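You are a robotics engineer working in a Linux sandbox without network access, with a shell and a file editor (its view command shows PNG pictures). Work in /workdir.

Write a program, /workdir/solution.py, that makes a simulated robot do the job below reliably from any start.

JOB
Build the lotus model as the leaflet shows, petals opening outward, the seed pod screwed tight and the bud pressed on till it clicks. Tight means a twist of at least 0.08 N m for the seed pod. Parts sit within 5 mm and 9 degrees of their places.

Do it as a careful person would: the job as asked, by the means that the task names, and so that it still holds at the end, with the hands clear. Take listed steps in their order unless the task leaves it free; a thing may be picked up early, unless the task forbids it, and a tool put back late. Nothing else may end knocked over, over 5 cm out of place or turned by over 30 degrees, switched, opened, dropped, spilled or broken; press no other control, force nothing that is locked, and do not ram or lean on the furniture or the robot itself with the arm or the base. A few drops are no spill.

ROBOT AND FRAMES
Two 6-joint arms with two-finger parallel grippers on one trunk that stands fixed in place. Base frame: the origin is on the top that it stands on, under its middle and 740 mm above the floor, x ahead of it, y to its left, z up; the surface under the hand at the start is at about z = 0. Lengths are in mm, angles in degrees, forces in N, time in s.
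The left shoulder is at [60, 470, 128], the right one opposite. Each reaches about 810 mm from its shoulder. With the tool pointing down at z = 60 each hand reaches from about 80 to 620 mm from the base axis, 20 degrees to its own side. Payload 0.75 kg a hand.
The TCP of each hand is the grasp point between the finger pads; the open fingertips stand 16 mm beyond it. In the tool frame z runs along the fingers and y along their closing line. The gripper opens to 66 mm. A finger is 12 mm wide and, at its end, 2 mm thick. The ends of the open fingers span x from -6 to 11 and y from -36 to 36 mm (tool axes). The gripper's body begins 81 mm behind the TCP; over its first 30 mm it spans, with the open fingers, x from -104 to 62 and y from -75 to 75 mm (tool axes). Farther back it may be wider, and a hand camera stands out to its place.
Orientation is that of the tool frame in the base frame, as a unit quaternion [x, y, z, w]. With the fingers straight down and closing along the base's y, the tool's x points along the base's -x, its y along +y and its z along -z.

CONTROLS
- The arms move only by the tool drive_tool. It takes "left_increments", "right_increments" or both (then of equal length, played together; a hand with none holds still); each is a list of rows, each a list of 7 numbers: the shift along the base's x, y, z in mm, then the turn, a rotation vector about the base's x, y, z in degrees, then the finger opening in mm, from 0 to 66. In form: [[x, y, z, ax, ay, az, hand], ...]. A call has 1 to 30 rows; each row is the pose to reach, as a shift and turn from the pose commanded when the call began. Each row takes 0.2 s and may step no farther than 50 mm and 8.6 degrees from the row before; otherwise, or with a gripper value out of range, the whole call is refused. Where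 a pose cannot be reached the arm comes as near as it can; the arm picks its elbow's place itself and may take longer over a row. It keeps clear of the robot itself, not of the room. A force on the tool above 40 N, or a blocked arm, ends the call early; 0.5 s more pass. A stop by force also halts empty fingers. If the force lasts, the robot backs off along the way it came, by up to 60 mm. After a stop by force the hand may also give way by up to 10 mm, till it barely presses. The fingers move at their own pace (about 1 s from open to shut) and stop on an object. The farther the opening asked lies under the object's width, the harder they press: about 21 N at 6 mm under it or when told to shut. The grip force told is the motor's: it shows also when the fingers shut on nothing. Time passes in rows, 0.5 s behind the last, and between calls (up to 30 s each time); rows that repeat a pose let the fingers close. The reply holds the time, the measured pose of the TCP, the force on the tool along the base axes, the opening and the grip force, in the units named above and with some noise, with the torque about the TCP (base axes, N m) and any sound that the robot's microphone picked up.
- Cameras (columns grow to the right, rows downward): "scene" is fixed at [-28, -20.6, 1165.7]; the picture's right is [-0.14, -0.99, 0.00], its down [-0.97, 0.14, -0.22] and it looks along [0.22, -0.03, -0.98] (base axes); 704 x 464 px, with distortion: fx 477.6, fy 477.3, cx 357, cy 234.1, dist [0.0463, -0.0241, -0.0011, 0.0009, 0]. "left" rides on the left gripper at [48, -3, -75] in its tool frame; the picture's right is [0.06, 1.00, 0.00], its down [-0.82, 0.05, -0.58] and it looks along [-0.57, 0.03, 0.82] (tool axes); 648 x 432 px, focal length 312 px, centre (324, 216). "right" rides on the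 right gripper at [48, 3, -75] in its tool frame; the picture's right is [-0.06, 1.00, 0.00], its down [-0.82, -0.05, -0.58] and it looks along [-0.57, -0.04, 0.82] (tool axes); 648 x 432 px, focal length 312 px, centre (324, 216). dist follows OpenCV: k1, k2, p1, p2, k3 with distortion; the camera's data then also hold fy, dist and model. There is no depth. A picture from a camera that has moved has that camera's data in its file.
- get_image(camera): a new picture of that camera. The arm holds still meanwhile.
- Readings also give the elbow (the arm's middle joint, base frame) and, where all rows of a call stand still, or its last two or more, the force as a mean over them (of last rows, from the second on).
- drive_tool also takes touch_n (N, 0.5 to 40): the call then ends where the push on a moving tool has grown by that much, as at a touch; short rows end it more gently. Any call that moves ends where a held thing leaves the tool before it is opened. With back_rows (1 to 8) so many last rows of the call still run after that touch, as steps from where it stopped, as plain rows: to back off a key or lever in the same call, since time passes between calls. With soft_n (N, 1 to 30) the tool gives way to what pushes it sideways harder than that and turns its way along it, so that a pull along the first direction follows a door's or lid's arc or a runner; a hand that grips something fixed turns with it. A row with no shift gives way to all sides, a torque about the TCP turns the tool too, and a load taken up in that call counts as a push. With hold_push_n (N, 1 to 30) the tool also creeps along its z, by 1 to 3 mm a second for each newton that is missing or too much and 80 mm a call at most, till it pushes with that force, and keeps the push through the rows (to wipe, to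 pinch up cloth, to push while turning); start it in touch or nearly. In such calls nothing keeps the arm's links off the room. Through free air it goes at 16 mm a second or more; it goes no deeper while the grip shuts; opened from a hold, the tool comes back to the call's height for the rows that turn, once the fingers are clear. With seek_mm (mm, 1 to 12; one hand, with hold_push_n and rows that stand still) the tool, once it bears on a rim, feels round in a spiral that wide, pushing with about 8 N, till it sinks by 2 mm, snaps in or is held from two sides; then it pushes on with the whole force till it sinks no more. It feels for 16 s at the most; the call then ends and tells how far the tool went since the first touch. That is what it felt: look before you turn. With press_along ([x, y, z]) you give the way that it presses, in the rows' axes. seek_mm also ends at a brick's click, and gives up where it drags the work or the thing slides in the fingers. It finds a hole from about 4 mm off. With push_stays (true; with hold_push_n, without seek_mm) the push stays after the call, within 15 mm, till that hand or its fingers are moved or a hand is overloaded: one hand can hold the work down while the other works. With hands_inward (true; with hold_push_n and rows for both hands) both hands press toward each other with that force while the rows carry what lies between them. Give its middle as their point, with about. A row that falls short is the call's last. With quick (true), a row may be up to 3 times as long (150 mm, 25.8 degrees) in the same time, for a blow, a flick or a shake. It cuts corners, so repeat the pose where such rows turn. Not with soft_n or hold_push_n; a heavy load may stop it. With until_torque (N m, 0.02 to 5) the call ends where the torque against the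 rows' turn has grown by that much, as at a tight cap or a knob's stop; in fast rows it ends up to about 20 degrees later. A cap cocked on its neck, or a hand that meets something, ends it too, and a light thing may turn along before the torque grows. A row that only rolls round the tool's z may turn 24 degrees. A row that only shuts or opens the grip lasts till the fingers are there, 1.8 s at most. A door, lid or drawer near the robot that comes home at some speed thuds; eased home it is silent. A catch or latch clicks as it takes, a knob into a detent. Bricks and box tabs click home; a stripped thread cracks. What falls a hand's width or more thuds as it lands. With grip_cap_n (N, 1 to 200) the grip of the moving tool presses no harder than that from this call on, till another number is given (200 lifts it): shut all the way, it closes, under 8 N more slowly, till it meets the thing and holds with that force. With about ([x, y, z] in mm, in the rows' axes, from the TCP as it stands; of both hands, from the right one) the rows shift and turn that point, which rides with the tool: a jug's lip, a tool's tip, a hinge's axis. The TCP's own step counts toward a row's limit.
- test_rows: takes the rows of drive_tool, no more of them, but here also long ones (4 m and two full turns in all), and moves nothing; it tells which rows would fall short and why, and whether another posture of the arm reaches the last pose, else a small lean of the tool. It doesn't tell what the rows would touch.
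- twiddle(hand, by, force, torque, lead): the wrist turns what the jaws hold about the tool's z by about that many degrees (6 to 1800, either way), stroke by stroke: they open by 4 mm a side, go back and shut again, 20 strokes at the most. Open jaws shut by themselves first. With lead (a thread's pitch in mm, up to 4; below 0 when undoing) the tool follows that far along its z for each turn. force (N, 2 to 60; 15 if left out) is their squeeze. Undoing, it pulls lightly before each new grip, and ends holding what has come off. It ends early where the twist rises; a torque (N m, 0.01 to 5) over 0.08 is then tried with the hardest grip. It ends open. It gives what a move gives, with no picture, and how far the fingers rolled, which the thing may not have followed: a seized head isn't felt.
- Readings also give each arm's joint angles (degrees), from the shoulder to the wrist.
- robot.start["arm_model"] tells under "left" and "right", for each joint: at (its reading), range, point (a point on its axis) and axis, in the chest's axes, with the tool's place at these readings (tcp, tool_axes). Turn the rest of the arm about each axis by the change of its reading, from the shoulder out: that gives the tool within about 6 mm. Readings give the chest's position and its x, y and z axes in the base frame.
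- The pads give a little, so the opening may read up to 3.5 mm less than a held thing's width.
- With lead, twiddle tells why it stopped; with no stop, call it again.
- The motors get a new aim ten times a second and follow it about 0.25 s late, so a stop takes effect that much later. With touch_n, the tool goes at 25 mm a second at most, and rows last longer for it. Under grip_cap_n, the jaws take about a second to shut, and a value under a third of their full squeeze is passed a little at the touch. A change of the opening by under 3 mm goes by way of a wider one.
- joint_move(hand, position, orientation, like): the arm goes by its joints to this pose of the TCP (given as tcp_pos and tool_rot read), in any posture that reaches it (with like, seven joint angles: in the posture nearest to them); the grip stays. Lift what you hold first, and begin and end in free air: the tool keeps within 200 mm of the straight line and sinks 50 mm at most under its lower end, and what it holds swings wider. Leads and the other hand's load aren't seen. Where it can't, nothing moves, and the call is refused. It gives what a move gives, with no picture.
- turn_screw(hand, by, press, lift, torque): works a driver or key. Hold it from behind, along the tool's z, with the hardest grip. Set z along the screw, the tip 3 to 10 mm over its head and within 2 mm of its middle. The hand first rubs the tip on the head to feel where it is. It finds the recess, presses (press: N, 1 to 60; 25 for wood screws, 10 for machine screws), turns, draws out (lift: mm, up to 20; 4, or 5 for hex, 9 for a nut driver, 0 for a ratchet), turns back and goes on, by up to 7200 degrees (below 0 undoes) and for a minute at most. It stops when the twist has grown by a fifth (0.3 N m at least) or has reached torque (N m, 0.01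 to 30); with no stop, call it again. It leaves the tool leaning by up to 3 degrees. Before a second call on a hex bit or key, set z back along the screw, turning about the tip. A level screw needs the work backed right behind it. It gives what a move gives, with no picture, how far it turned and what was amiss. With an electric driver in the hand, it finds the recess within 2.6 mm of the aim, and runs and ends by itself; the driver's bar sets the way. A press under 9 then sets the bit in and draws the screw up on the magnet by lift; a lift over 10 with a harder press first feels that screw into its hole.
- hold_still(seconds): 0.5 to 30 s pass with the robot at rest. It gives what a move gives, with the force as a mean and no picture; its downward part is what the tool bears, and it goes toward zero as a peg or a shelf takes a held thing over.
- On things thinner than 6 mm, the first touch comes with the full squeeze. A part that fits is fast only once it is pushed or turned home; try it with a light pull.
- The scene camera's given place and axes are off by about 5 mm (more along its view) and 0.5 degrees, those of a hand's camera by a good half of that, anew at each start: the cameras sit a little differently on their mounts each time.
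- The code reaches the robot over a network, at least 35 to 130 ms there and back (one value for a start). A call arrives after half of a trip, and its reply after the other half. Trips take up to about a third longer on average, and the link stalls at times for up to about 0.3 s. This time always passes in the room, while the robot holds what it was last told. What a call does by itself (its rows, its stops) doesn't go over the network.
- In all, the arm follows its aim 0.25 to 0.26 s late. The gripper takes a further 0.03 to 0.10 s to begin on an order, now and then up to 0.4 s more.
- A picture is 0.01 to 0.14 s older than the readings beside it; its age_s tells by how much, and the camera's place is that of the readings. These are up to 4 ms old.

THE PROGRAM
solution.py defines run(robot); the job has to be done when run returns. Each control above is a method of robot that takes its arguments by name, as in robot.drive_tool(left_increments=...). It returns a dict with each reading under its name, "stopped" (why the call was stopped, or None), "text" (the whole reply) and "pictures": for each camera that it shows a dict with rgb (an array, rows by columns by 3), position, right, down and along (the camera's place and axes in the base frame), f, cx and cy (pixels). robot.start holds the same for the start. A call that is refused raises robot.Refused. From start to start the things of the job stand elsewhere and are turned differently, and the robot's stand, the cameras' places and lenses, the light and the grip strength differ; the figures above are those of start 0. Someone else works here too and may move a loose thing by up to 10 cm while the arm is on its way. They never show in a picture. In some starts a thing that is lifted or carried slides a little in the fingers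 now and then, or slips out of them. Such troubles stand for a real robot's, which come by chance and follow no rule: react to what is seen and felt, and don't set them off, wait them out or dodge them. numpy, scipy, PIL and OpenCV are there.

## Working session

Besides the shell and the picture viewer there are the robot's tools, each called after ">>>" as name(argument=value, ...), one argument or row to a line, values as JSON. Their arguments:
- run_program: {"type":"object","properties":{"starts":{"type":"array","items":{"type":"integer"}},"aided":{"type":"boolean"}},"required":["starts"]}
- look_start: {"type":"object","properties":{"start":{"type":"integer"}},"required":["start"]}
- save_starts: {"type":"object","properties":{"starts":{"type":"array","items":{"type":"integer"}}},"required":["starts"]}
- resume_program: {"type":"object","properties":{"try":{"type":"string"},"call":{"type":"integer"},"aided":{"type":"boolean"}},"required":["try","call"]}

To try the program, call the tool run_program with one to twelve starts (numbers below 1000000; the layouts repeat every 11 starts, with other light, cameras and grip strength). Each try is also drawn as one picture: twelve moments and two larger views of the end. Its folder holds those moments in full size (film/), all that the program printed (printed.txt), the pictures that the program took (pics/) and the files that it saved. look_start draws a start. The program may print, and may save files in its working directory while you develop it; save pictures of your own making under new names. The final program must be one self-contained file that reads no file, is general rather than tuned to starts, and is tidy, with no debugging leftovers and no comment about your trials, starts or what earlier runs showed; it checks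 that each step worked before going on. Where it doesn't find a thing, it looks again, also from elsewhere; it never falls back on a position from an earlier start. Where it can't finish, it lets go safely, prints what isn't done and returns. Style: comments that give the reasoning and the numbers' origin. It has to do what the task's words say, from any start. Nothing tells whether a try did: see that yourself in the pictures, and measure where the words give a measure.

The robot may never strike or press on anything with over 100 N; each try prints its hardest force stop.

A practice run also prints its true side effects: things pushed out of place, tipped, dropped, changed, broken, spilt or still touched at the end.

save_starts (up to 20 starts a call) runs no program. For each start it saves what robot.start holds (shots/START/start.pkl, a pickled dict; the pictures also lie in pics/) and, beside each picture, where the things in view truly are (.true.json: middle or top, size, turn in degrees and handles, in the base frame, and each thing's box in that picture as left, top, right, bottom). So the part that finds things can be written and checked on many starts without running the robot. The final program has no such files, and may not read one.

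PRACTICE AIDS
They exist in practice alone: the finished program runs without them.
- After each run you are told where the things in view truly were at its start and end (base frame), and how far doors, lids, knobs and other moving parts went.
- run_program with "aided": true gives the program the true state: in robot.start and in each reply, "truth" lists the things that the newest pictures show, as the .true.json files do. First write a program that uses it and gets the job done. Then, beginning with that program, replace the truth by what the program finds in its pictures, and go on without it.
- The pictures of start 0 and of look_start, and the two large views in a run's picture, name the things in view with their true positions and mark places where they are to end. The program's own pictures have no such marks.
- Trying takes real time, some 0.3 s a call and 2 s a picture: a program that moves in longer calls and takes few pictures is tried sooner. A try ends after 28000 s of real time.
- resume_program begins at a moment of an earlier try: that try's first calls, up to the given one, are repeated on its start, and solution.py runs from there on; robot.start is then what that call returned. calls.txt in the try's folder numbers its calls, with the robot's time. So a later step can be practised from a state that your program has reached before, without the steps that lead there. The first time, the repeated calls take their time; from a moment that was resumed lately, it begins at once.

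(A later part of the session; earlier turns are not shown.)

```bash
cd /workdir; cat src/30_calib.py src/40_shape.py src/45_parts.py
```

```text
# ---------------------------------------------------------------- pictures and calibration

class View:
    """A hand camera's picture.  Its true pose follows the arm's calibration."""

    def __init__(self, arm, picture):
        self.arm, self.joints = arm, arm.joints.copy()
        self.hands = {each: (each.joints.copy(), each.opening) for each in arm.link.arms}
        self.white = None
        self.rgb = np.ascontiguousarray(picture["rgb"], np.uint8)
        axes = np.array([picture["right"], picture["down"], picture["along"]], float).T
        self.told = pose(picture["position"], Rotation.from_matrix(axes).as_matrix())
        self.f = picture["f"]
        self.centre = np.array([picture["cx"], picture["cy"]]) - 0.5      # pixel centres lie on whole numbers
        self.locate()

    def locate(self):
        self.tools = {arm: arm.tool_at(joints) for arm, (joints, _) in self.hands.items()}
        self.tool = self.tools[self.arm]
        in_tool = inverse(chain(self.arm.shoulder, self.joints)[0]) @ self.told
        mount = self.arm.mount
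        self.camera = self.tool @ pose(in_tool[:3, 3] + mount[:3, 3], mount[:3, :3] @ in_tool[:3, :3])
        self.eye = self.camera[:3, 3]

    def project(self, points):
        local = (np.asarray(points) - self.camera[:3, 3]) @ self.camera[:3, :3]
        depth = np.maximum(local[..., 2:], 1e-3)
        return self.f * local[..., :2] / depth + self.centre

    def rays(self, pixels):
        pixels = np.asarray(pixels, float)
        local = np.concatenate([(pixels - self.centre) / self.f, np.ones(pixels.shape[:-1] + (1,))], -1)
        return unit(local @ self.camera[:3, :3].T)

    def frames(self, points, border=3):
        """Which of the points fall inside the picture."""
        pixels = self.project(points)
        return np.all((pixels > border) & (pixels < np.array(self.rgb.shape[1::-1]) - 1 - border), axis=-1)

    def sample(self, pixels):
        pixels = np.asarray(pixels, np.float32)
        return cv2.remap(self.rgb, pixels[..., 0], pixels[..., 1], cv2.INTER_LINEAR, borderMode=cv2.BORDER_REPLICATE)


def feature_tracks(views):
    """SIFT features followed through the views, as (view index, track index, pixel) arrays."""
    sift = cv2.SIFT_create(800, contrastThreshold=0.025, enable_precise_upscale=True)
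    found = []
    for view in views:
        same = np.array([other.rgb.max(2) for other in views if other.arm is view.arm])
        fingers = cv2.dilate((np.percentile(same, 75, axis=0) < 85).astype(np.uint8), np.ones((11, 11), np.uint8))
        keys, codes = sift.detectAndCompute(cv2.cvtColor(view.rgb, cv2.COLOR_RGB2GRAY), 1 - fingers)
        codes = np.zeros((0, 128), np.float32) if codes is None else np.sqrt(codes / codes.sum(1, keepdims=True))
        found.append((np.array([key.pt for key in keys]).reshape(-1, 2), codes))
    parent = {}

    def root(node):
        while parent.setdefault(node, node) != node:
            parent[node] = parent[parent[node]]
            node = parent[node]
        return node

    for i, j in itertools.combinations(range(len(views)), 2):
        (pixels_i, codes_i), (pixels_j, codes_j) = found[i], found[j]
        if min(len(codes_i), len(codes_j)) < 20:
            continue
        distance = 2 - 2 * codes_i @ codes_j.T
        rows, nearest = np.arange(len(codes_i)), distance.argmin(1)
        best = distance[rows, nearest]
        mutual = distance.argmin(0)[nearest] == rows
        distance[rows, nearest] = 9
        a = rows[mutual & (best < 0.55 * distance.min(1))]
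        b = nearest[a]
        # The readings are good to some degrees, which rules out gross mismatches.
        ray_a, ray_b = views[i].rays(pixels_i[a]), views[j].rays(pixels_j[b])
        line = views[j].camera[:3, 3] - views[i].camera[:3, 3]
        plausible = np.abs(unit(np.cross(ray_a, ray_b)) @ line) < 55
        a, b = a[plausible], b[plausible]
        if len(a) < 16:
            continue
        _, inliers = cv2.findFundamentalMat(pixels_i[a], pixels_j[b], cv2.FM_RANSAC, 1.0, 0.99, 300)
        if inliers is not None and inliers.sum() >= 12:
            for m, n in zip(a[inliers.ravel() > 0], b[inliers.ravel() > 0]):
                parent[root((i, m))] = root((j, n))
    groups = {}
    for node in list(parent):
        groups.setdefault(root(node), []).append(node)
    tracks = []
    for nodes in groups.values():
        seen = [i for i, _ in nodes]
        nodes = [(i, m) for i, m in nodes if seen.count(i) == 1]
        if len(nodes) >= 3:
            tracks.append(nodes)
    if len(tracks) < 80:
        raise Failed("too few features to calibrate on")
    return (np.array([i for nodes in tracks for i, _ in nodes]),
            np.array([k for k, nodes in enumerate(tracks) for _ in nodes]),
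            np.array([found[i][0][m] for nodes in tracks for i, m in nodes]))


def crossing(eyes, rays, track, weight):
    """The point nearest to each track's rays, and how well they fix it."""
    across = (np.eye(3) - rays[:, :, None] * rays[:, None, :]) * weight[:, None, None]
    normal, target = np.zeros((track.max() + 1, 3, 3)), np.zeros((track.max() + 1, 3))
    np.add.at(normal, track, across)
    np.add.at(target, track, np.einsum("nij,nj->ni", across, eyes))
    return np.linalg.solve(normal + 1e-9 * np.eye(3), target[..., None])[..., 0], np.linalg.eigvalsh(normal)[:, 0]


# Expected size of an arm's errors: six joint offsets, the foot's shift and tilt, the camera's shift and turn.
ARM_SPREAD = np.r_[0.8, 0.8, 0.8, 2, 2, 3, [0.5] * 3, 0.4, 0.4, [2.5] * 3, [0.3] * 3]
VIEW_SPREAD = np.r_[[0.18] * 3, [0.03] * 3]      # what is left over in a single view


def arm_effects(view):
    """How the camera's pose (shift, turn) changes with each of the arm's errors."""
    arm, eye = view.arm, view.camera[:3, 3]
    _, axes, points = chain(arm.shoulder, view.joints + arm.offsets)
    tool_axes, none = view.tool[:3, :3].T, np.zeros((3, 3))
    tilt = np.eye(3)[:2]
    return np.vstack([np.c_[np.cross(axes, eye - points) * RAD, axes], np.c_[np.eye(3), none],
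                      np.c_[np.cross(tilt, eye - arm.shoulder) * RAD, tilt],
                      np.c_[tool_axes, none], np.c_[none, tool_axes]]).T


def calibrate(arms, views):
    """Bundle adjustment in which the cameras' poses hang on the arms' errors.  Returns the 3D features."""
    which, track, pixels = feature_tracks(views)
    count, size = len(views), len(ARM_SPREAD)
    errors, leftover = np.zeros(2 * size), np.zeros((count, 6))
    f, centre = views[0].f, views[0].centre
    for tolerance in (25, 12, 6, 3, 2, 1.2, 0.8, 0.6, 0.5, 0.5):
        cameras = np.array([nudged(view.camera, rest) for view, rest in zip(views, leftover)])
        eyes, axes = cameras[which, :3, 3], cameras[which, :3, :3]
        rays = unit(np.einsum("nij,nj->ni", axes, np.c_[(pixels - centre) / f, np.ones(len(pixels))]))
        good = np.ones(len(track), bool)
        for _ in range(2):
            points, firmness = crossing(eyes, rays, track, good + 1e-3)
            offset = points[track] - eyes
            local = np.einsum("nij,ni->nj", axes, offset)
            depth = np.maximum(local[:, 2:], 1)
            miss = f * local[:, :2] / depth + centre - pixels
            good = (firmness[track] > 0.03) & (depth[:, 0] > 60) & (np.linalg.norm(miss, axis=1) < 5 * tolerance)
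        good &= np.bincount(track, good)[track] >= 3
        weight = good / 0.35 / np.sqrt(1 + (miss ** 2).sum(1) / tolerance ** 2) / max(1, tolerance / 2)
        lens = np.zeros((len(miss), 2, 3))
        lens[:, 0, 0] = lens[:, 1, 1] = f / depth[:, 0]
        lens[:, :, 2] = -f * local[:, :2] / depth ** 2
        by_point = np.einsum("nab,ncb->nac", lens, axes) * weight[:, None, None]
        by_camera = np.concatenate([-by_point, np.cross(by_point, offset[:, None]) * RAD], 2)
        rows, shape = np.arange(len(miss) + 1), 2 * len(miss)
        cam = sparse.bsr_matrix((by_camera, which, rows), shape=(shape, 6 * count)).tocsr()
        pnt = sparse.bsr_matrix((by_point, track, rows), shape=(shape, 3 * len(points))).tocsr()
        blocks = np.tile(1e-6 * np.eye(3), (len(points), 1, 1))
        np.add.at(blocks, track, by_point.transpose(0, 2, 1) @ by_point)
        loose = sparse.bsr_matrix((np.linalg.inv(blocks), np.arange(len(points)), np.arange(len(points) + 1)))
        residual, mixed = (miss * weight[:, None]).ravel(), cam.T @ pnt
        normal = (cam.T @ cam - mixed @ loose @ mixed.T).toarray()          # the features are solved out
        slope = cam.T @ residual - mixed @ (loose @ (pnt.T @ residual))
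        effects = np.zeros((count, 6, 2 * size))
        for k, view in enumerate(views):
            first = arms.index(view.arm) * size
            effects[k, :, first:first + size] = arm_effects(view)
        effects = np.c_[effects.reshape(6 * count, -1), np.eye(6 * count)]
        prior = 1 / np.r_[ARM_SPREAD, ARM_SPREAD, np.tile(VIEW_SPREAD, count)] ** 2
        step = -np.linalg.solve(effects.T @ normal @ effects + np.diag(prior),
                                effects.T @ slope + prior * np.r_[errors, leftover.ravel()])
        errors += step[:2 * size]
        leftover += step[2 * size:].reshape(-1, 6)
        for arm, own in zip(arms, errors.reshape(2, -1)):
            arm.offsets = own[:6].copy()
            arm.foot = pose(arm.shoulder + own[6:9], spin([*own[9:11], 0])) @ pose(-arm.shoulder)
            arm.mount = pose(own[11:14], spin(own[14:]))
        for view in views:
            view.locate()
    if np.median(np.linalg.norm(miss[good], axis=1)) > 0.6 or good.sum() < 300:
        raise Failed("the calibration does not fit the pictures")
    DEBUG('calib', errors=errors.reshape(2, -1), leftover=leftover.std(0), n=int(good.sum()), px=float(np.median(np.linalg.norm(miss[good], axis=1))), per=np.bincount(which, good).astype(int))
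    return points[(np.bincount(track, good) >= 3) & (firmness > 0.1)]


# The survey, for the left arm and mirrored for the right: TCP, yaw, pitch, roll.  The views cover the
# table twice over and turn every wrist joint well, with the leaflet's print in most of them.
SURVEY = [((340, 470, 290), 0, -16, 0), ((430, 450, 270), 40, 12, 0), ((410, 420, 300), -30, 15, 15),
          ((470, 340, 270), -115, 5, 0), ((300, 330, 250), -55, 22, -20), ((270, 230, 250), 65, -5, 0),
          ((140, 230, 290), -5, -12, 0), ((260, 250, 300), -12, -4, 0), ((380, 200, 290), -12, 8, 0),
          ((360, 130, 240), -80, -3, 0), ((300, 60, 240), 30, 10, 0), ((240, 20, 240), 0, -3, 0),
          ((210, 150, 250), -90, 0, 0), ((250, 130, 230), -15, 40, 25), ((340, 130, 230), -30, 25, -25)]
HOME = ((300, 460, 300), 0, 0, 0)


def mirrored(arm, at, yaw, pitch, roll):
    return hand_pose(np.multiply(at, [1, arm.side, 1]), yaw * arm.side, pitch, roll * arm.side)


def survey(link):
    """Each arm in turn photographs its half of the table, while the other waits at its side."""
    moves = {}
    for arm in link.arms:
        home = arm.joints_for(mirrored(arm, *HOME))
        drawn_in = np.r_[arm.joints[0], home[1:5], arm.joints[5]]       # up and back before it swings
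        moves[arm] = arm.aims_along(arm.paced([drawn_in, home]))
    link.drive(moves)
    views = []
    for arm in link.arms:
        for place in SURVEY:
            arm.follow([arm.joints_for(mirrored(arm, *place))], rest=2)
            views.append(link.look(arm))
        arm.follow([arm.joints_for(mirrored(arm, *HOME))])
    return views


# ---------------------------------------------------------------- shapes and their outlines

def lathe(profile, sides=32, at=(0, 0), squash=1.0):
    """Rings of a turned piece, from its (radius, height) profile, bottom first."""
    radius, height = np.array(profile, float).T
    around = np.arange(sides) * 2 * math.pi / sides
    return np.stack([at[0] + np.outer(radius, np.cos(around)), at[1] + squash * np.outer(radius, np.sin(around)),
                     np.outer(height, np.ones(sides))], -1)


def prism(levels):
    """Rings of a piece whose cuts are rectangles, given as (z, x from, x to, y from, y to), bottom first."""
    rings = np.array([[(x1, y0, z), (x1, y1, z), (x0, y1, z), (x0, y0, z)] for z, x0, x1, y0, y1 in levels], float)
    return capped(rings)


def capped(rings):
    return np.concatenate([rings[:1] * 0 + rings[0].mean(0), rings, rings[-1:] * 0 + rings[-1].mean(0)])


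class Shape:
    """A part's surface as stacks of rings, with the outlines of its holes as marks."""

    def __init__(self, pieces, marks=(), back=None):
        self.pieces, self.marks = pieces, [np.asarray(mark, float) for mark in marks]
        corners, ends, sides, first = [], [], [], 0
        for rings in pieces:
            after = np.roll(rings, -1, 1)
            corners.append(np.stack([rings[:-1], after[:-1], after[1:], rings[1:]], 2).reshape(-1, 4, 3))
            face = first + np.arange(len(corners[-1])).reshape(len(rings) - 1, -1)
            first += face.size
            ends += [np.stack([rings[1:-1], after[1:-1]], 2), np.stack([rings[:-1], rings[1:]], 2)]
            sides += [np.stack([face[:-1], face[1:]], 2), np.stack([np.roll(face, 1, 1), face], 2)]
        self.corners = np.concatenate(corners)
        self.middles = self.corners.mean(1)
        self.normals = unit(np.cross(self.corners[:, 2] - self.corners[:, 0], self.corners[:, 3] - self.corners[:, 1]))
        self.ends = np.concatenate([part.reshape(-1, 2, 3) for part in ends])
        self.sides = np.concatenate([part.reshape(-1, 2) for part in sides])
        self.bisectors = unit(self.normals[self.sides].sum(1))
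        self.sharp = np.einsum("ni,ni->n", *self.normals[self.sides.T]) < 0.5
        # On a thin part the edges of the back face hardly show beside the rim, so they are left out.
        area = np.linalg.norm(np.cross(*(self.corners[:, 2:] - self.corners[:, :2]).transpose(1, 0, 2)), axis=1)
        self.sides = np.take_along_axis(self.sides, np.argsort(area[self.sides], 1), 1)
        self.faint = self.sharp & (self.normals[self.sides[:, 1]] @ (np.zeros(3) if back is None else back) > 0.3)
        self.centre = (self.corners.min((0, 1)) + self.corners.max((0, 1))) / 2
        self.half = self.corners.max((0, 1)) - self.centre
        self.radius = np.linalg.norm(self.corners - self.centre, axis=2).max()

    def facing(self, eye):
        return np.einsum("ni,ni->n", self.normals, eye - self.middles) > 0

    def hides(self, eye, points):
        """Which of the points lie behind this shape, seen from the eye (all in the shape's frame)."""
        quads = self.corners[self.facing(eye)] - eye
        rays, hidden = (points - eye).astype(np.float32), np.zeros(len(points), bool)
        for a, b, c in ((quads[:, 0], quads[:, 1], quads[:, 2]), (quads[:, 0], quads[:, 2], quads[:, 3])):
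            walls = np.stack([np.cross(b, a), np.cross(c, b), np.cross(a, c)]).astype(np.float32)
            volume = np.einsum("ni,ni->n", walls[0], c)
            share = rays @ walls.transpose(0, 2, 1)
            hidden |= ((share.min(0) >= 0) & (share.sum(0) > volume) & (volume > 1e-3)).any(1)
        return hidden

    def outline(self, eye, spacing):
        """Points on the lines that show from the eye, each with the direction that leads off the part.

        Their kind is 0 for the contour, 1 for a sharp edge within it and 2 for the rim of a hole.
        """
        front = self.facing(eye)[self.sides]
        chosen = ((front[:, 0] != front[:, 1]) | (self.sharp & front[:, 0])) & ~(self.faint & front[:, 0])
        ends, outward, kind = [self.ends[chosen]], [self.bisectors[chosen]], [front[chosen].all(1).astype(int)]
        for mark in self.marks:
            if unit(eye - mark[0])[2] > 0.25:
                ends.append(np.stack([mark, np.roll(mark, -1, 0)], 1))
                outward.append(mark.mean(0) - ends[-1].mean(1))
                kind.append(np.full(len(mark), 2))
        ends, outward, kind = np.concatenate(ends), np.concatenate(outward), np.concatenate(kind)
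        across = np.cross(ends[:, 1] - ends[:, 0], unit(ends.mean(1) - eye))
        length = np.linalg.norm(across, axis=1)
        along = np.cumsum(length)
        stops = np.arange(spacing / 2, along[-1], spacing)
        edge = np.searchsorted(along, stops)
        share = ((along[edge] - stops) / length[edge])[:, None]
        points = ends[edge, 0] * share + ends[edge, 1] * (1 - share)
        across = unit(across[edge])
        across *= np.sign(np.einsum("ni,ni->n", across, outward[edge]))[:, None]
        shown = ~self.hides(eye, points + 0.35 * across + 1.5 * unit(eye - points))
        return points[shown], across[shown], kind[edge][shown]

    def probes(self):
        """Some thirty points spread over the surface."""
        points = self.skin(self.radius / 6)[0]
        return points[::max(1, len(points) // 30)]

    def tree(self):
        return cKDTree(self.skin(max(2.0, self.radius / 45))[0])

    @functools.lru_cache(None)
    def skin(self, spacing):
        """Points all over the surface, about that far apart, and their normals."""
        points, normals = [], []
        for quad, normal in zip(self.corners, self.normals):
            a, b = (np.linspace(0, 1, 2 + int(max(norm(quad[i] - quad[j]), norm(quad[k] - quad[m])) * 2 / spacing))
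                    for i, j, k, m in ((0, 1, 2, 3), (0, 3, 1, 2)))
            a, b = a[:, None, None], b[None, :, None]
            points.append(((quad[0] * (1 - a) + quad[1] * a) * (1 - b) + (quad[3] * (1 - a) + quad[2] * a) * b).reshape(-1, 3))
            normals.append(np.tile(normal, (len(points[-1]), 1)))
        points, normals = np.concatenate(points), np.concatenate(normals)
        kept = np.unique(np.round(points / spacing), axis=0, return_index=True)[1]
        return points[kept], normals[kept]


# ---------------------------------------------------------------- the parts
# All sizes are measured on the parts in close pictures.  A part's origin is the middle of its foot,
# and its z points up when it sits in the model.

def circle(at, radius, sides, z):
    return lathe([(radius, z)], sides, at)[0]


def block(x, y, deep, wide, bottom, top):
    return prism([(z, x - deep / 2, x + deep / 2, y - wide / 2, y + wide / 2) for z in (bottom, top)])


def slot_frame(radius, angle):
    return turned(Z, angle) @ pose((radius, 0, HUB_TOP))


BASE_TOP = 26.0
HOLES = {"stem": (-30.0, 12.0), "leaf": (33.8, -45.8), "stalk": (79.0, 24.0)}
HUB_TOP, POST_TOP, STUD_TOP, STALK_SHOULDER, STALK_TOP = 93.6, 107.7, 115.6, 135.0, 143.0
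SLOTS = {"large": [slot_frame(27.53, 30 + 60 * k) for k in range(6)],
         "small": [slot_frame(17.82, 60 * k) for k in range(6)]}
SLOT_MOUTH = np.array([(2.72, -5.22, 0), (2.72, 5.22, 0), (-2.72, 5.22, 0), (-2.72, -5.22, 0)])


class Blade:
    """A petal: a cupped blade on a flat tab.  The blade leans toward +x, its hollow side facing -x."""
    STATIONS = np.array([0, .1, .2, .3, .4, .5, .6, .7, .8, .88, .95, 1])
    THICK, TAB_THICK, TAB_WIDE = 2.4, 3.4, 8.85

    def __init__(self, tab, knee, length, lean, cup, half_widths):
        self.tab, self.cup, self.half_widths = tab, cup, half_widths
        self.share = np.linspace(0, 1, 101)
        self.lean = np.polyval(lean, self.share - 0.5) * RAD
        steps = np.stack([np.sin(self.lean), 0 * self.lean, np.cos(self.lean)], 1) * length / 100
        self.spine = [knee[0], 0, knee[1]] + np.cumsum(steps, 0) - steps

    def cut(self, share, across):
        """Points of the hollow face at this share of the length (across: -1 to 1), and its normal there."""
        k = int(round(share * 100))
        normal = np.array([-math.cos(self.lean[k]), 0, math.sin(self.lean[k])])
        y = np.asarray(across, float) * np.interp(share, self.STATIONS, self.half_widths)
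        return self.spine[k] + np.outer(y, Y) + np.outer(np.polyval(self.cup, share - 0.5) * y ** 2, normal), normal

    def shape(self):
        cuts = [self.cut(share, np.linspace(-1, 1, 7)) for share in self.STATIONS]
        rings = np.array([np.vstack([face - normal * self.THICK, face[::-1]]) for face, normal in cuts])
        tab = [(z, -self.TAB_THICK / 2, self.TAB_THICK / 2, -self.TAB_WIDE / 2, self.TAB_WIDE / 2) for z in (0, self.tab)]
        return Shape([prism(tab), capped(rings)], back=X)


BLADES = {"large": Blade(15.7, (-1.26, 15.3), 78.2, (-11.7, -33.8, 54.5), (0.0021, 0.0142),
                         (4.8, 10.35, 15.5, 20.1, 23.5, 25.25, 24.95, 22.35, 17.6, 12.2, 6.2, 0.3)),
          "small": Blade(16.2, (-0.96, 15.5), 65.3, (-9.9, -30.1, 25.9), (0.0013, 0.0145),
                         (5.3, 8.35, 11.3, 13.9, 15.8, 16.65, 16.3, 14.55, 11.45, 7.95, 4.1, 0.3))}

SHAPES = {
    "base": Shape([lathe([(0, 0), (100, 0), (100, 23.6), (97.6, BASE_TOP), (0, BASE_TOP)], 64, squash=0.76)],
                  [circle(HOLES["stem"], 9.76, 6, BASE_TOP), circle(HOLES["leaf"], 5.5, 16, BASE_TOP),
                   circle(HOLES["stalk"], 6.7, 16, BASE_TOP)]),
    "leaf": Shape([lathe([(0, 0), (3.9, 0), (3.9, 43), (44.4, 49.2), (44.4, 50.9), (8.66, 46.5), (8.66, 58.1),
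                          (7.5, 61.6), (4.3, 65.1), (0, 66.2)], 40)], back=-Z),
    "stem": Shape([lathe([(0, 0), (7.9, 0), (7.9, 21.8), (0, 21.8)], 6),
                   lathe([(6.2, 21.8), (6.2, 79.6), (29.3, 79.6), (32.9, 83.2), (32.9, 92.7), (31.9, HUB_TOP), (7.9, HUB_TOP),
                          (7.9, 106.7), (6.9, POST_TOP), (2.75, POST_TOP), (2.75, 114.8), (1.9, STUD_TOP), (0, STUD_TOP)], 40)],
                  [apply(slot, SLOT_MOUTH) for slots in SLOTS.values() for slot in slots]),
    "ring": Shape([lathe([(8.4, 0), (12.2, 0), (12.2, 12.3), (17.8, 23.7), (15.8, 23.7), (11.7, 14.3), (8.4, 14.3), (8.4, 0)], 24)]),
    "pod": Shape([lathe([(0, 0), (9.65, 0), (9.65, 8), (15.85, 20.8), (15.85, 30.6), (14.75, 31.7), (0, 31.7)], 24)]),
    "stalk": Shape([lathe([(0, 0), (4.9, 0), (4.9, STALK_SHOULDER), (2.95, STALK_SHOULDER), (2.95, 142), (1.95, STALK_TOP),
                           (0, STALK_TOP)], 16)]),
    "bud": Shape([lathe([(0, 0), (8.45, 0), (8.45, 9.1), (14, 15.1), (16.6, 25.5), (16.5, 32), (14.6, 38.1), (12.5, 44.1),
                         (8.7, 50.1), (5.1, 55.1), (0, 60.4)], 24)]),
    "large": BLADES["large"].shape(), "small": BLADES["small"].shape(),
    # The trays carry two slotted rails and blocks with a hole; the leaflet leans back by 30 degrees.
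    "left tray": Shape([block(0, 0, 220, 300, 0, 8), block(-85, 41.5, 24, 188, 8, 24), block(15, 41.5, 24, 188, 8, 24),
                        block(60.5, -112, 32, 32, 8, 30)]),
    "right tray": Shape([block(0, 0, 220, 300, 0, 8), block(-70, -55, 24, 156, 8, 24), block(15, -55, 24, 156, 8, 24),
                         block(62, 98, 32, 32, 8, 30), block(88, -20, 32, 32, 8, 30)]),
    "leaflet": Shape([prism([(0, 0, 190, -210, 210), (267, 154, 157, -210, 210)])]),
    # The robot's own fixed parts: an arm's foot, and the pole of the scene camera.
    "foot": Shape([lathe([(0, 0), (112, 0), (112, 22), (74, 22), (74, 75), (52, 78), (52, 135), (0, 135)], 16)]),
    "pole": Shape([lathe([(0, 0), (58, 0), (58, 25), (32, 45), (32, 700), (0, 700)], 12)])}


NAMES = {"base": "base", "leaf": "leaf", "stem": "flower stem", "ring": "stamen ring", "pod": "seed pod", "large": "large petal",
         "small": "small petal", "stalk": "bud stalk", "bud": "bud"}
FINGERTIPS = np.array([3.0, 0, 12])        # the middle of the patch that holds, in the tool frame


def finger_cut(z):
    """A finger's cut at this height in the tool frame: x from, x to, how far its pad falls back, its thickness."""
    back = 16 - z
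    return -2 - 0.32 * back, 8.2 + 0.28 * back, 0.09 * back, np.interp(back, (0, 24, 46, 68, 82), (1.7, 10, 17.5, 21, 24))


@functools.lru_cache(None)
def fingers(opening):
    """The two fingers in the tool frame: they taper to 10 x 1.7 mm, and their pads toe in by 5 degrees."""
    cuts = [(z, *finger_cut(z)) for z in (-66, -52, -30, -8, 16)]
    rings = prism([(z, low, high, opening / 2 + pad, opening / 2 + pad + thick) for z, low, high, pad, thick in cuts])
    return Shape([rings, (rings * [1, -1, 1])[:, ::-1]])
```

```bash
cd /workdir; cat src/50_seeing.py src/55_finding.py
```

```text
# ---------------------------------------------------------------- colours and edges

def table_colour(views):
    """The table's colour to this camera.  It is the commonest greyish one, and serves as its white."""
    pixels = np.concatenate([view.rgb[5:130:5, ::5].reshape(-1, 3) for view in views]).astype(float)
    red, green, blue = np.log(pixels + 5).T
    greyish = (abs(red - green + 0.06) < 0.17) & (abs(blue - green) < 0.2) & (abs(pixels.max(1) - 142) < 98)
    return np.median(pixels[greyish], axis=0)


def view_white(view):
    """The table's colour in this picture: the exposure changes from one picture to the next."""
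    if view.white is None:
        red, green, blue = np.log(view.rgb[::6, ::6].reshape(-1, 3) / view.arm.white + 0.05).T
        table = (abs(red - green) < 0.05) & (abs(blue - green) < 0.05) & (green > -0.7)
        level = np.percentile(green[table], 60) if table.sum() > 200 else 0.05
        view.white = (view.arm.white * (math.exp(level) - 0.05)).astype(np.float32)
    return view.white


def colours(view, rgb, names):
    """How much these pixels look like each named colour, from 0 to 1.

    The measures are logarithms of ratios to the table's colour, which shade changes little.  Each ramp
    runs between what the table or the wood shows and what the parts show.
    """
    red, green, blue = np.moveaxis(np.log(rgb / view_white(view) + np.float32(0.05)), -1, 0)
    warm, cold = red - green, blue - green
    rules = {
        "petal": lambda: ramp(warm + cold + 0.3 * np.minimum(red, blue), 0.08, 0.17) * ramp(cold, -0.2, -0.1),
        "cream": lambda: ramp(blue, -0.1, 0.15) * ramp(warm, -0.03, 0.04),
        "green": lambda: ramp(warm + cold, -0.25, -0.5) * ramp(warm, 0.02, -0.1) * ramp(cold, -0.05, -0.2),
        "yellow": lambda: ramp(warm + cold, -0.2, -0.4) * ramp(warm, -0.1, -0.02) * ramp(cold, -0.35, -0.6),
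        "blue": lambda: ramp(cold - warm, 0.08, 0.25),
        "wood": lambda: ramp(warm - cold, 0.15, 0.3) * ramp(abs(warm + cold + 0.1), 0.45, 0.25),
        "dark": lambda: ramp(green, -0.6, -0.8) * ramp(abs(warm - cold), 0.25, 0.15) * ramp(warm + cold, -0.4, -0.2)}
    return [rules[name]() for name in names]


PAINT = {"base": ["blue"], "leaf": ["green"], "stem": ["green"], "stalk": ["green"], "ring": ["yellow"],
         "pod": ["yellow"], "bud": ["petal", "green", "yellow"], "large": ["petal"], "small": ["petal"],
         "left tray": ["wood"], "right tray": ["wood"], "leaflet": ["cream", "petal"]}


class Thing:
    """A part or a fixture.  Its pose is given in the frame of its holder: an arm, another part or none."""

    def __init__(self, kind, where, holder=None):
        self.kind, self.shape, self.pose, self.holder = kind, SHAPES[kind], where, holder
        self.support, self.seen = 0.0, 0       # how well the latest pictures bore it out, and how much they showed
        self.grasp = None                      # how a hand holds it
        self.spoilt = []                       # grasps that failed on it where it lies

    @property
    def middle(self):
        return apply(self.place(), self.shape.centre)

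    def place(self, view=None):
        """Its pose in the base frame, now or when the picture was taken."""
        return self.pose if self.holder is None else self.holder.place(view) @ self.pose

    def carriers(self):
        """Itself and whatever it moves with."""
        if isinstance(self.holder, Thing):
            return [self] + self.holder.carriers()
        return [self, self.holder] if self.holder else [self]

    def pass_to(self, holder):
        where = self.place()
        self.pose, self.holder = where if holder is None else inverse(holder.place()) @ where, holder


def blockers(view, things):
    """Shapes, with their poses, that may hide something in this picture."""
    hands = [(fingers(round(opening)), view.tools[arm]) for arm, (_, opening) in view.hands.items()]
    return hands + [(thing.shape, thing.place(view)) for thing in things]


def unhidden(eye, points, shapes):
    shown = np.ones(len(points), bool)
    rays = unit(points - eye)
    for shape, where in shapes:
        middle = apply(where, shape.centre) - eye
        near = shown & (middle @ middle - np.maximum(rays @ middle, 0) ** 2 < shape.radius ** 2)
        if near.any():
            back = inverse(where)
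            shown[near] = ~shape.hides(apply(back, eye), apply(back, points[near]))
    return shown


class Edges:
    """The likeliest edges in a picture near a thing's outline, three for each point of it."""

    def __init__(self, view, kind, where, shapes, reach):
        shape = SHAPES[kind]
        scale = view.f / norm(apply(where, shape.centre) - view.eye)
        points, across, sort = shape.outline(apply(inverse(where), view.eye), max(3.0 / scale, shape.radius / 28))
        points, across = apply(where, points), across @ where[:3, :3].T
        kept = view.frames(points)
        nearer = points + 2 * unit(view.eye - points)
        margin = across * 2 / scale                # an edge right beside a blocker can't be told from the blocker's
        kept[kept] = unhidden(view.eye, np.vstack([(nearer + margin)[kept], (nearer - margin)[kept]]), shapes).reshape(2, -1).all(0)
        self.points, self.across, self.sort = points[kept], across[kept], sort[kept]
        self.count = int(kept.sum())
        if not self.count:
            return
        pixels = view.project(self.points)
        along = unit(view.project(self.points + 0.1 * np.cross(self.across, unit(self.points - view.eye))) - pixels)
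        normal = along[:, ::-1] * [1, -1]
        self.scale = ((view.project(self.points + 0.1 * self.across) - pixels) * normal).sum(1) / 0.1
        normal *= np.sign(self.scale)[:, None]
        self.scale = np.abs(self.scale)
        self.reach = max(2.0, reach * float(np.median(self.scale)))
        step = max(0.5, self.reach / 12)
        steps = np.arange(-round(self.reach / step) - 6, round(self.reach / step) + 7) * step
        line = pixels[:, None] + steps[:, None] * normal[:, None]
        rgb = sum(view.sample(line + k * along[:, None]).astype(np.float32) for k in (-1, 0, 1)) / 3
        own = np.minimum(np.sum(colours(view, rgb, PAINT[kind]), axis=0), 1)
        if kind in BLADES:                  # a petal fades to cream toward its tab
            pale = apply(inverse(where), self.points)[:, 2] < 26
            own[pale] = np.maximum(own[pale], colours(view, rgb[pale], ["cream"])[0])
        rgb /= view_white(view)
        shades = np.dstack([rgb.mean(2), rgb[..., 0] - rgb[..., 1], rgb[..., 2] - rgb[..., 1]])
        slope = (2 * (shades[:, 6:-4] - shades[:, 4:-6]) + 1.5 * (shades[:, 7:-3] - shades[:, 3:-7])) / (10 * step)
        steep = np.linalg.norm(slope, axis=2)
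        before, here, after = steep[:, :-2], steep[:, 1:-1], steep[:, 2:]
        inside, outside = (own[:, :-12] + own[:, 2:-10]) / 2, (own[:, 10:-2] + own[:, 12:]) / 2
        # Off a contour the part's colour ends; into a hole it gets darker.
        fitting = np.choose(self.sort[:, None], [(0.1 + 0.9 * inside) * (1 - (0.8 if reach > 2 else 0.5) * outside), 0.1 + 0.4 * inside,
                                                 np.where(slope[:, 1:-1, 0] < 0, 1.0, 0.25)])
        weight = ((here > before) & (here >= after)) * fitting * here ** 2 / (here ** 2 + (0.02 / step) ** 2)
        offset = steps[6:-6] + step * 0.5 * (before - after) / np.minimum(before - 2 * here + after, -1e-6)
        best = np.argsort(-weight, axis=1)[:, :3]
        self.weights, self.offsets = np.take_along_axis(weight, best, 1), np.take_along_axis(offset, best, 1)

    def nearest(self, moved, spread):
        """For an outline that has moved so far (px): where each point's edge lies, and how sure that is."""
        chance = self.weights * np.exp(-0.5 * ((self.offsets - moved[:, None]) / spread) ** 2)
        total = chance.sum(1)
        return (chance * self.offsets).sum(1) / (total + 1e-9), total / (total + 0.1)

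    def borne_out(self, moved):
        """For each point of the contour and the holes, how well an edge meets it, from 0 to 1."""
        spread = np.maximum(0.45 + 0.1 * self.scale[:, None], 0.22 * self.reach)
        met = np.minimum(self.weights / 0.35, 1) * np.exp(-0.5 * ((self.offsets - moved[:, None]) / spread) ** 2)
        return met.max(1)[self.sort != 1]


COARSE, FINE = (9, 6, 4, 2.5, 1.5, 1), (2.5, 1.5, 1, 0.6)      # mm searched to each side, round by round


def fit(spreads, views, others, rounds=FINE, riders=(), loose=()):
    """Moves things till their outlines, and those of the `riders` on them, lie on the edges in the pictures.

    `spreads` gives, per thing, how far its pose may be off: x, y, z in mm, and turns in degrees about its
    middle or about the fingertips that hold it.  Each camera may be a little off too, those in `loose` by more.  Sets each thing's `support`, the share
    of its contour that the pictures bear out, and `seen`, the count of contour points in view.
    """
    things = list(spreads)
    drawn, size = things + [rider for rider in riders if rider not in things], 6 * len(things)
    firsts = [thing.pose for thing in things]
    pivots = [FINGERTIPS if isinstance(thing.holder, Arm) else apply(thing.pose, thing.shape.centre) for thing in things]
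    prior = 1 / np.concatenate([spreads[thing] for thing in things]
                               + [[2.0 if view in loose else 0.25] * 3 for view in views]) ** 2
    so_far = np.zeros(len(prior))
    for reach in rounds:
        found, shifts = [], so_far[size:].reshape(-1, 3)
        for k, view in enumerate(views):
            for thing in drawn:
                stands = view.arm not in thing.carriers()           # else it keeps its place before this camera
                shapes = blockers(view, [other for other in dict.fromkeys([*others, *drawn]) if other is not thing])
                edges = Edges(view, thing.kind, shifted(thing.place(view), stands * shifts[k]), shapes, reach)
                if not edges.count:
                    continue
                effect = np.zeros((edges.count, len(prior)))
                effect[:, size + 3 * k:size + 3 * k + 3] = stands * edges.across
                for i, mover in enumerate(things):
                    if mover in thing.carriers():
                        frame = mover.holder.place(view) if mover.holder else np.eye(4)
                        axes, lever = frame[:3, :3], edges.points - apply(frame, pivots[i] + so_far[6 * i:6 * i + 3])
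                        effect[:, 6 * i:6 * i + 6] = np.c_[edges.across @ axes, np.cross(lever, edges.across) @ axes * RAD]
                found.append((thing, edges, effect * edges.scale[:, None]))
        step = np.zeros(len(prior))
        for narrowing in (0.6, 0.45, 0.35, 0.28):
            normal, target = np.diag(prior), -prior * so_far
            for _, edges, effect in found:
                spread = edges.reach * narrowing
                offset, sure = edges.nearest(effect @ step, spread)
                weighted = effect.T * sure / (0.5 + spread ** 2) / max(1, reach)       # far edges err together
                normal, target = normal + weighted @ effect, target + weighted @ offset
            step = np.linalg.solve(normal, target)
        so_far = so_far + step
        for i, thing in enumerate(things):
            thing.pose = turned_about(firsts[i], pivots[i], so_far[6 * i:6 * i + 6])
    for thing in drawn:
        borne = np.concatenate([edges.borne_out(effect @ step) for owner, edges, effect in found if owner is thing] + [[]])
        thing.seen, thing.support = len(borne), float(borne.sum() / max(len(borne), 40))
    DEBUG_FIT(things, views, normal, shifts)


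def best_views(views, thing, others, count):
    """The pictures that show the most of a thing."""
    def worth(view):
        points = apply(thing.place(view), thing.shape.probes)
        points = points[view.frames(points)]
        if len(points) < 3:
            return 0
        points += (view.eye - points) * 0.01
        return unhidden(view.eye, points, blockers(view, [other for other in others if other is not thing])).sum() ** 2 / norm(points.mean(0) - view.eye) ** 1.5
    worths = np.array([worth(view) for view in views])
    return [views[k] for k in np.argsort(-worths)[:count] if worths[k] > 0.12 * worths.max()]


# ---------------------------------------------------------------- finding things

CELL = 4.0
VOTERS = ("petal", "green", "yellow", "blue", "wood")
# Tilts about its own y in which a part comes to rest: standing, lying or upside down.
RESTS = {"base": (0,), "leaf": (0, 48, 159), "stem": (0, 72, 146), "stalk": (0, 90), "ring": (0, 30, 60, 180),
         "pod": (0, 73, 180), "bud": (0, 65, 90), "large": (42, 22, 60, 0), "small": (67, 48, 86, 0),
         "left tray": (0,), "right tray": (0,)}
YAWS = {"base": range(0, 360, 10), "left tray": (0,), "right tray": (0,)}


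class Votes:
    """For each cell of a box, the share of the pictures that show each colour in its direction."""

    def __init__(self, views, low, high, known):
        self.low = np.array(low, float)
        size = np.ceil((high - self.low) / CELL).astype(int) + 1
        sums = np.zeros((size[2], size[1], size[0], len(VOTERS) + 1), np.float32)
        for view in views:
            *shares, dark = colours(view, cv2.pyrDown(view.rgb), VOTERS + ("dark",))
            clear = (1 - dark) * self.uncovered(view, known)
            layers = np.dstack([share * clear for share in shares] + [clear]).astype(np.float32)
            lens = np.array([[view.f / 2, 0, view.centre[0] / 2], [0, view.f / 2, view.centre[1] / 2], [0, 0, 1]])
            lens = lens @ view.camera[:3, :3].T
            for k in range(size[2]):
                flat_map = lens @ np.c_[X * CELL, Y * CELL, self.low + Z * k * CELL - view.eye]
                ahead = np.add.outer(flat_map[2, 1] * np.arange(size[1]), flat_map[2, 0] * np.arange(size[0])) + flat_map[2, 2]
                near = ((ahead > 40) * (250 / np.maximum(ahead, 200)) ** 2).astype(np.float32)      # near pictures count more
                sums[k] += near[..., None] * cv2.warpPerspective(layers, flat_map, (size[0], size[1]),
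                                                                 flags=cv2.INTER_LINEAR | cv2.WARP_INVERSE_MAP)
        self.shares = (sums[..., :-1] / (sums[..., -1:] + 0.3)).transpose(3, 2, 1, 0)

    @staticmethod
    def uncovered(view, known):
        """Where the picture, at half its size, shows neither the fingers nor a part already found."""
        mask = np.ones(((view.rgb.shape[0] + 1) // 2, (view.rgb.shape[1] + 1) // 2), np.uint8)
        for shape, where in blockers(view, [thing for thing in known if "tray" not in thing.kind]):
            corners = apply(where, shape.corners)
            corners = corners[((corners - view.eye) @ view.camera[:3, 2]).min(1) > 5]
            for quad in np.clip(view.project(corners) / 2, -9999, 9999).round().astype(np.int32):
                cv2.fillConvexPoly(mask, quad, 0)
        return cv2.erode(mask, np.ones((3, 3), np.uint8))

    def of(self, kind):
        return np.minimum(sum(self.shares[VOTERS.index(name)] for name in PAINT[kind]), 1)

    def cells(self, points):
        return tuple(np.clip(np.rint((points[..., k] - self.low[k]) / CELL).astype(int), 0, self.shares.shape[k + 1] - 1)
                     for k in range(3))

    def erase(self, thing):
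        """Takes back the votes that a part accounts for: its own cells and the blur above and below them."""
        mask = np.zeros(self.shares.shape[1:], bool)
        mask[self.cells(apply(thing.pose, thing.shape.skin(3)[0]))] = True
        mask = ndimage.maximum_filter(mask, (3, 3, 11))
        for name in PAINT[thing.kind]:
            self.shares[VOTERS.index(name)][mask] = 0


@functools.lru_cache(None)
def stencils(kind, tilt):
    """For a part resting at this tilt, at each yaw: its pose, points on it and points round it, about its middle."""
    shape, rot = SHAPES[kind], spin(Y * tilt)
    points, normals = shape.skin(max(3.0, shape.radius / 12))
    on = (points - shape.centre) @ rot.T
    lift = -on[:, 2].min() * Z
    ways = np.array([flat(angle) for angle in range(0, 360, 12)])
    around = on[(on @ ways.T).argmax(0)] + 9 * ways
    on = on[(normals @ rot[2] > -0.2) & (~shape.hides(rot[2] * 900, points + 2 * rot[2]) | (kind == "stalk"))]
    on = on[np.linspace(0, len(on) - 1, 60).astype(int)]
    yaws = YAWS.get(kind, (0,) if tilt in (0, 180) and kind not in BLADES else range(0, 360, 15))
    turns = [spin(Z * yaw) for yaw in yaws]
    return (np.array([pose(lift - turn @ rot @ shape.centre, turn @ rot) for turn in turns]),
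            np.array([on @ turn.T + lift for turn in turns]), np.array([around @ turn.T + lift for turn in turns]))


def guesses(votes, kind, spot):
    """For each way to rest, the poses near a spot in which the part best fills its colour's votes, with scores."""
    share, wide, chosen = votes.of(kind), min(SHAPES[kind].radius / 2.5, 28), []
    for tilt in RESTS[kind]:
        frames, on, around = stencils(kind, tilt)
        places = np.tile(np.r_[spot[:2], 4], (len(frames), 1))
        for step in (wide, wide, wide / 2.2, wide / 5):
            tried = places[:, None] + [(x * step, y * step, z) for x in (-1, 0, 1) for y in (-1, 0, 1) for z in (-4, 4)]
            tried[..., 2] = np.clip(tried[..., 2], 0, 26)
            values = (share[votes.cells(tried[:, :, None] + on[:, None])].mean(2)
                      - 0.7 * share[votes.cells(tried[:, :, None] + around[:, None])].mean(2))
            places, scores = tried[np.arange(len(frames)), values.argmax(1)], values.max(1)
        opposite = np.where(frames[:, :2, 1] @ frames[scores.argmax(), :2, 1] < -0.5, scores, -1)
        for k in {scores.argmax(), opposite.argmax() if opposite.max() > 0 else scores.argmax()}:
            chosen.append((scores[k] + 0.04 * (tilt == RESTS[kind][0]), kind, shifted(frames[k], places[k])))
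    return sorted(chosen, key=lambda guess: -guess[0])[:6]


def credit(thing):
    """How far to believe a fitted pose: its support, less for sinking into the table."""
    return thing.support - 0.03 * max(0, -3 - apply(thing.pose, thing.shape.corners)[..., 2].min())


def contest(options, views, known):
    """Fits rival poses round by round, each time dropping the worse ones; returns the winner."""
    widest = (20, 14) if "tray" in options[0].kind else ()
    for rounds, count, kept in ((widest + COARSE[:2], 3, 7), (COARSE[2:4], 4, 3), (FINE, 7, 1)):
        shown = best_views(views, options[0], known, count)
        for thing in options:
            level = thing.kind == "base" or "tray" in thing.kind
            fit({thing: [15, 15, 3, 1, 1, 15] if level else [10, 10, 6, 12, 12, 20]}, shown, known, rounds)
        options = sorted(options, key=lambda thing: -credit(thing))[:kept]
        DEBUG_FIND('    options', *['%s %.2f' % (thing.kind, credit(thing)) for thing in options])
        options = [thing for thing in options if credit(thing) >= credit(options[0]) - 0.2]
    return options[0]


def identify(votes, kinds, spot, views, known):
    """The part that the pictures best bear out at a spot, or None."""
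    options = sorted((guess for kind in kinds for guess in guesses(votes, kind, spot)), key=lambda guess: -guess[0])
    if options[0][0] < 0.25:
        return None
    best = contest([Thing(kind, where) for score, kind, where in options if score > 0.6 * options[0][0]], views, known)
    best = settle_doubts(best, views, known)
    return best if credit(best) > 0.42 else None


def settle_doubts(thing, views, known):
    """Tries the poses that only details tell from this one: the base's ends, the stem's slots, a petal's faces."""
    changes = {"base": [turned(Z, 180)], "stem": [turned(Z, 20), turned(Z, 40)],
               "stalk": [pose(Z * -8), pose(Z * 8)]}.get(thing.kind, [])
    if "tray" in thing.kind and thing.support < 0.55:
        changes = [pose(flat(angle) * 24) for angle in range(0, 360, 60)]
    if thing.kind in BLADES:
        spine = BLADES[thing.kind].spine
        along, middle = unit(spine[-1] - spine[10]), spine[50] * 0.4 + (spine[0] + spine[-1]) * 0.3
        changes = [pose(middle) @ turned(along, 180) @ pose(-middle)]
        if thing.support < 0.75:
            changes += [pose(along * 10), pose(along * -10), pose(middle) @ turned(np.cross(along, Y), 180) @ pose(-middle)]
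    return contest([thing] + [Thing(thing.kind, thing.pose @ change) for change in changes], views, known) if changes else thing


def search(wanted, views, known, low, high):
    """Looks within a box for the wanted kinds (a list, with repeats); returns the things found."""
    votes, wanted, found = Votes(views, low, high, known), list(wanted), []
    for colour in ("wood", "blue", "green", "yellow", "petal"):
        kinds = lambda: {kind for kind in wanted if PAINT[kind][0] == colour}
        if not kinds():
            continue
        blur = min(SHAPES[kind].radius if kind != "stalk" else 10 for kind in kinds()) / 3.5 / CELL
        tall = 8 if colour != "green" else None
        strength = ndimage.gaussian_filter(votes.shares[VOTERS.index(colour)][..., :tall], (blur, blur, 1.5))
        heat = strength.max(2)
        peaks = np.argwhere((heat == ndimage.maximum_filter(heat, 2 * round(2 * blur) + 3)) & (heat > 0.25))
        for cell in sorted(peaks, key=lambda cell: -heat[tuple(cell)])[:len(wanted) + 8]:
            spot = votes.low + np.r_[cell, strength[tuple(cell)].argmax()] * CELL
            if kinds() and votes.shares[VOTERS.index(colour)][votes.cells(spot)] > 0.1:
                DEBUG_FIND('  spot', colour, spot, heat[tuple(cell)])
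                thing = identify(votes, kinds(), spot, views, known + found)
                if thing and not any(other.kind == thing.kind and norm(other.middle - thing.middle) < 15 for other in known + found):
                    found.append(thing)
                    wanted.remove(thing.kind)
                    votes.erase(thing)
    return found


def find_leaflet(points, views):
    """Most of the raised features lie on the leaflet's print, which leans back by 30 degrees."""
    points = points[points[:, 2] > 35]
    best = np.zeros(0, bool)
    for yaw in np.arange(-30, 30, 0.5):
        depth = points @ flat(yaw) - points[:, 2] * math.tan(30 * RAD)
        on = abs(depth - np.median(depth)) < 3
        if on.sum() > best.sum():
            best, turn, foot = on, yaw, np.median(depth)
    if best.sum() < 40:
        raise Failed("the leaflet was not found")
    side = np.percentile(points[best] @ flat(turn + 90), [1, 99]).mean()
    leaflet = Thing("leaflet", turned(Z, turn) @ pose((foot, side, 0)))
    fit({leaflet: [1, 15, 1, 0.2, 0.2, 0.5]}, best_views(views, leaflet, [], 8), [], (16, 12) + COARSE[:4])
    return leaflet
```

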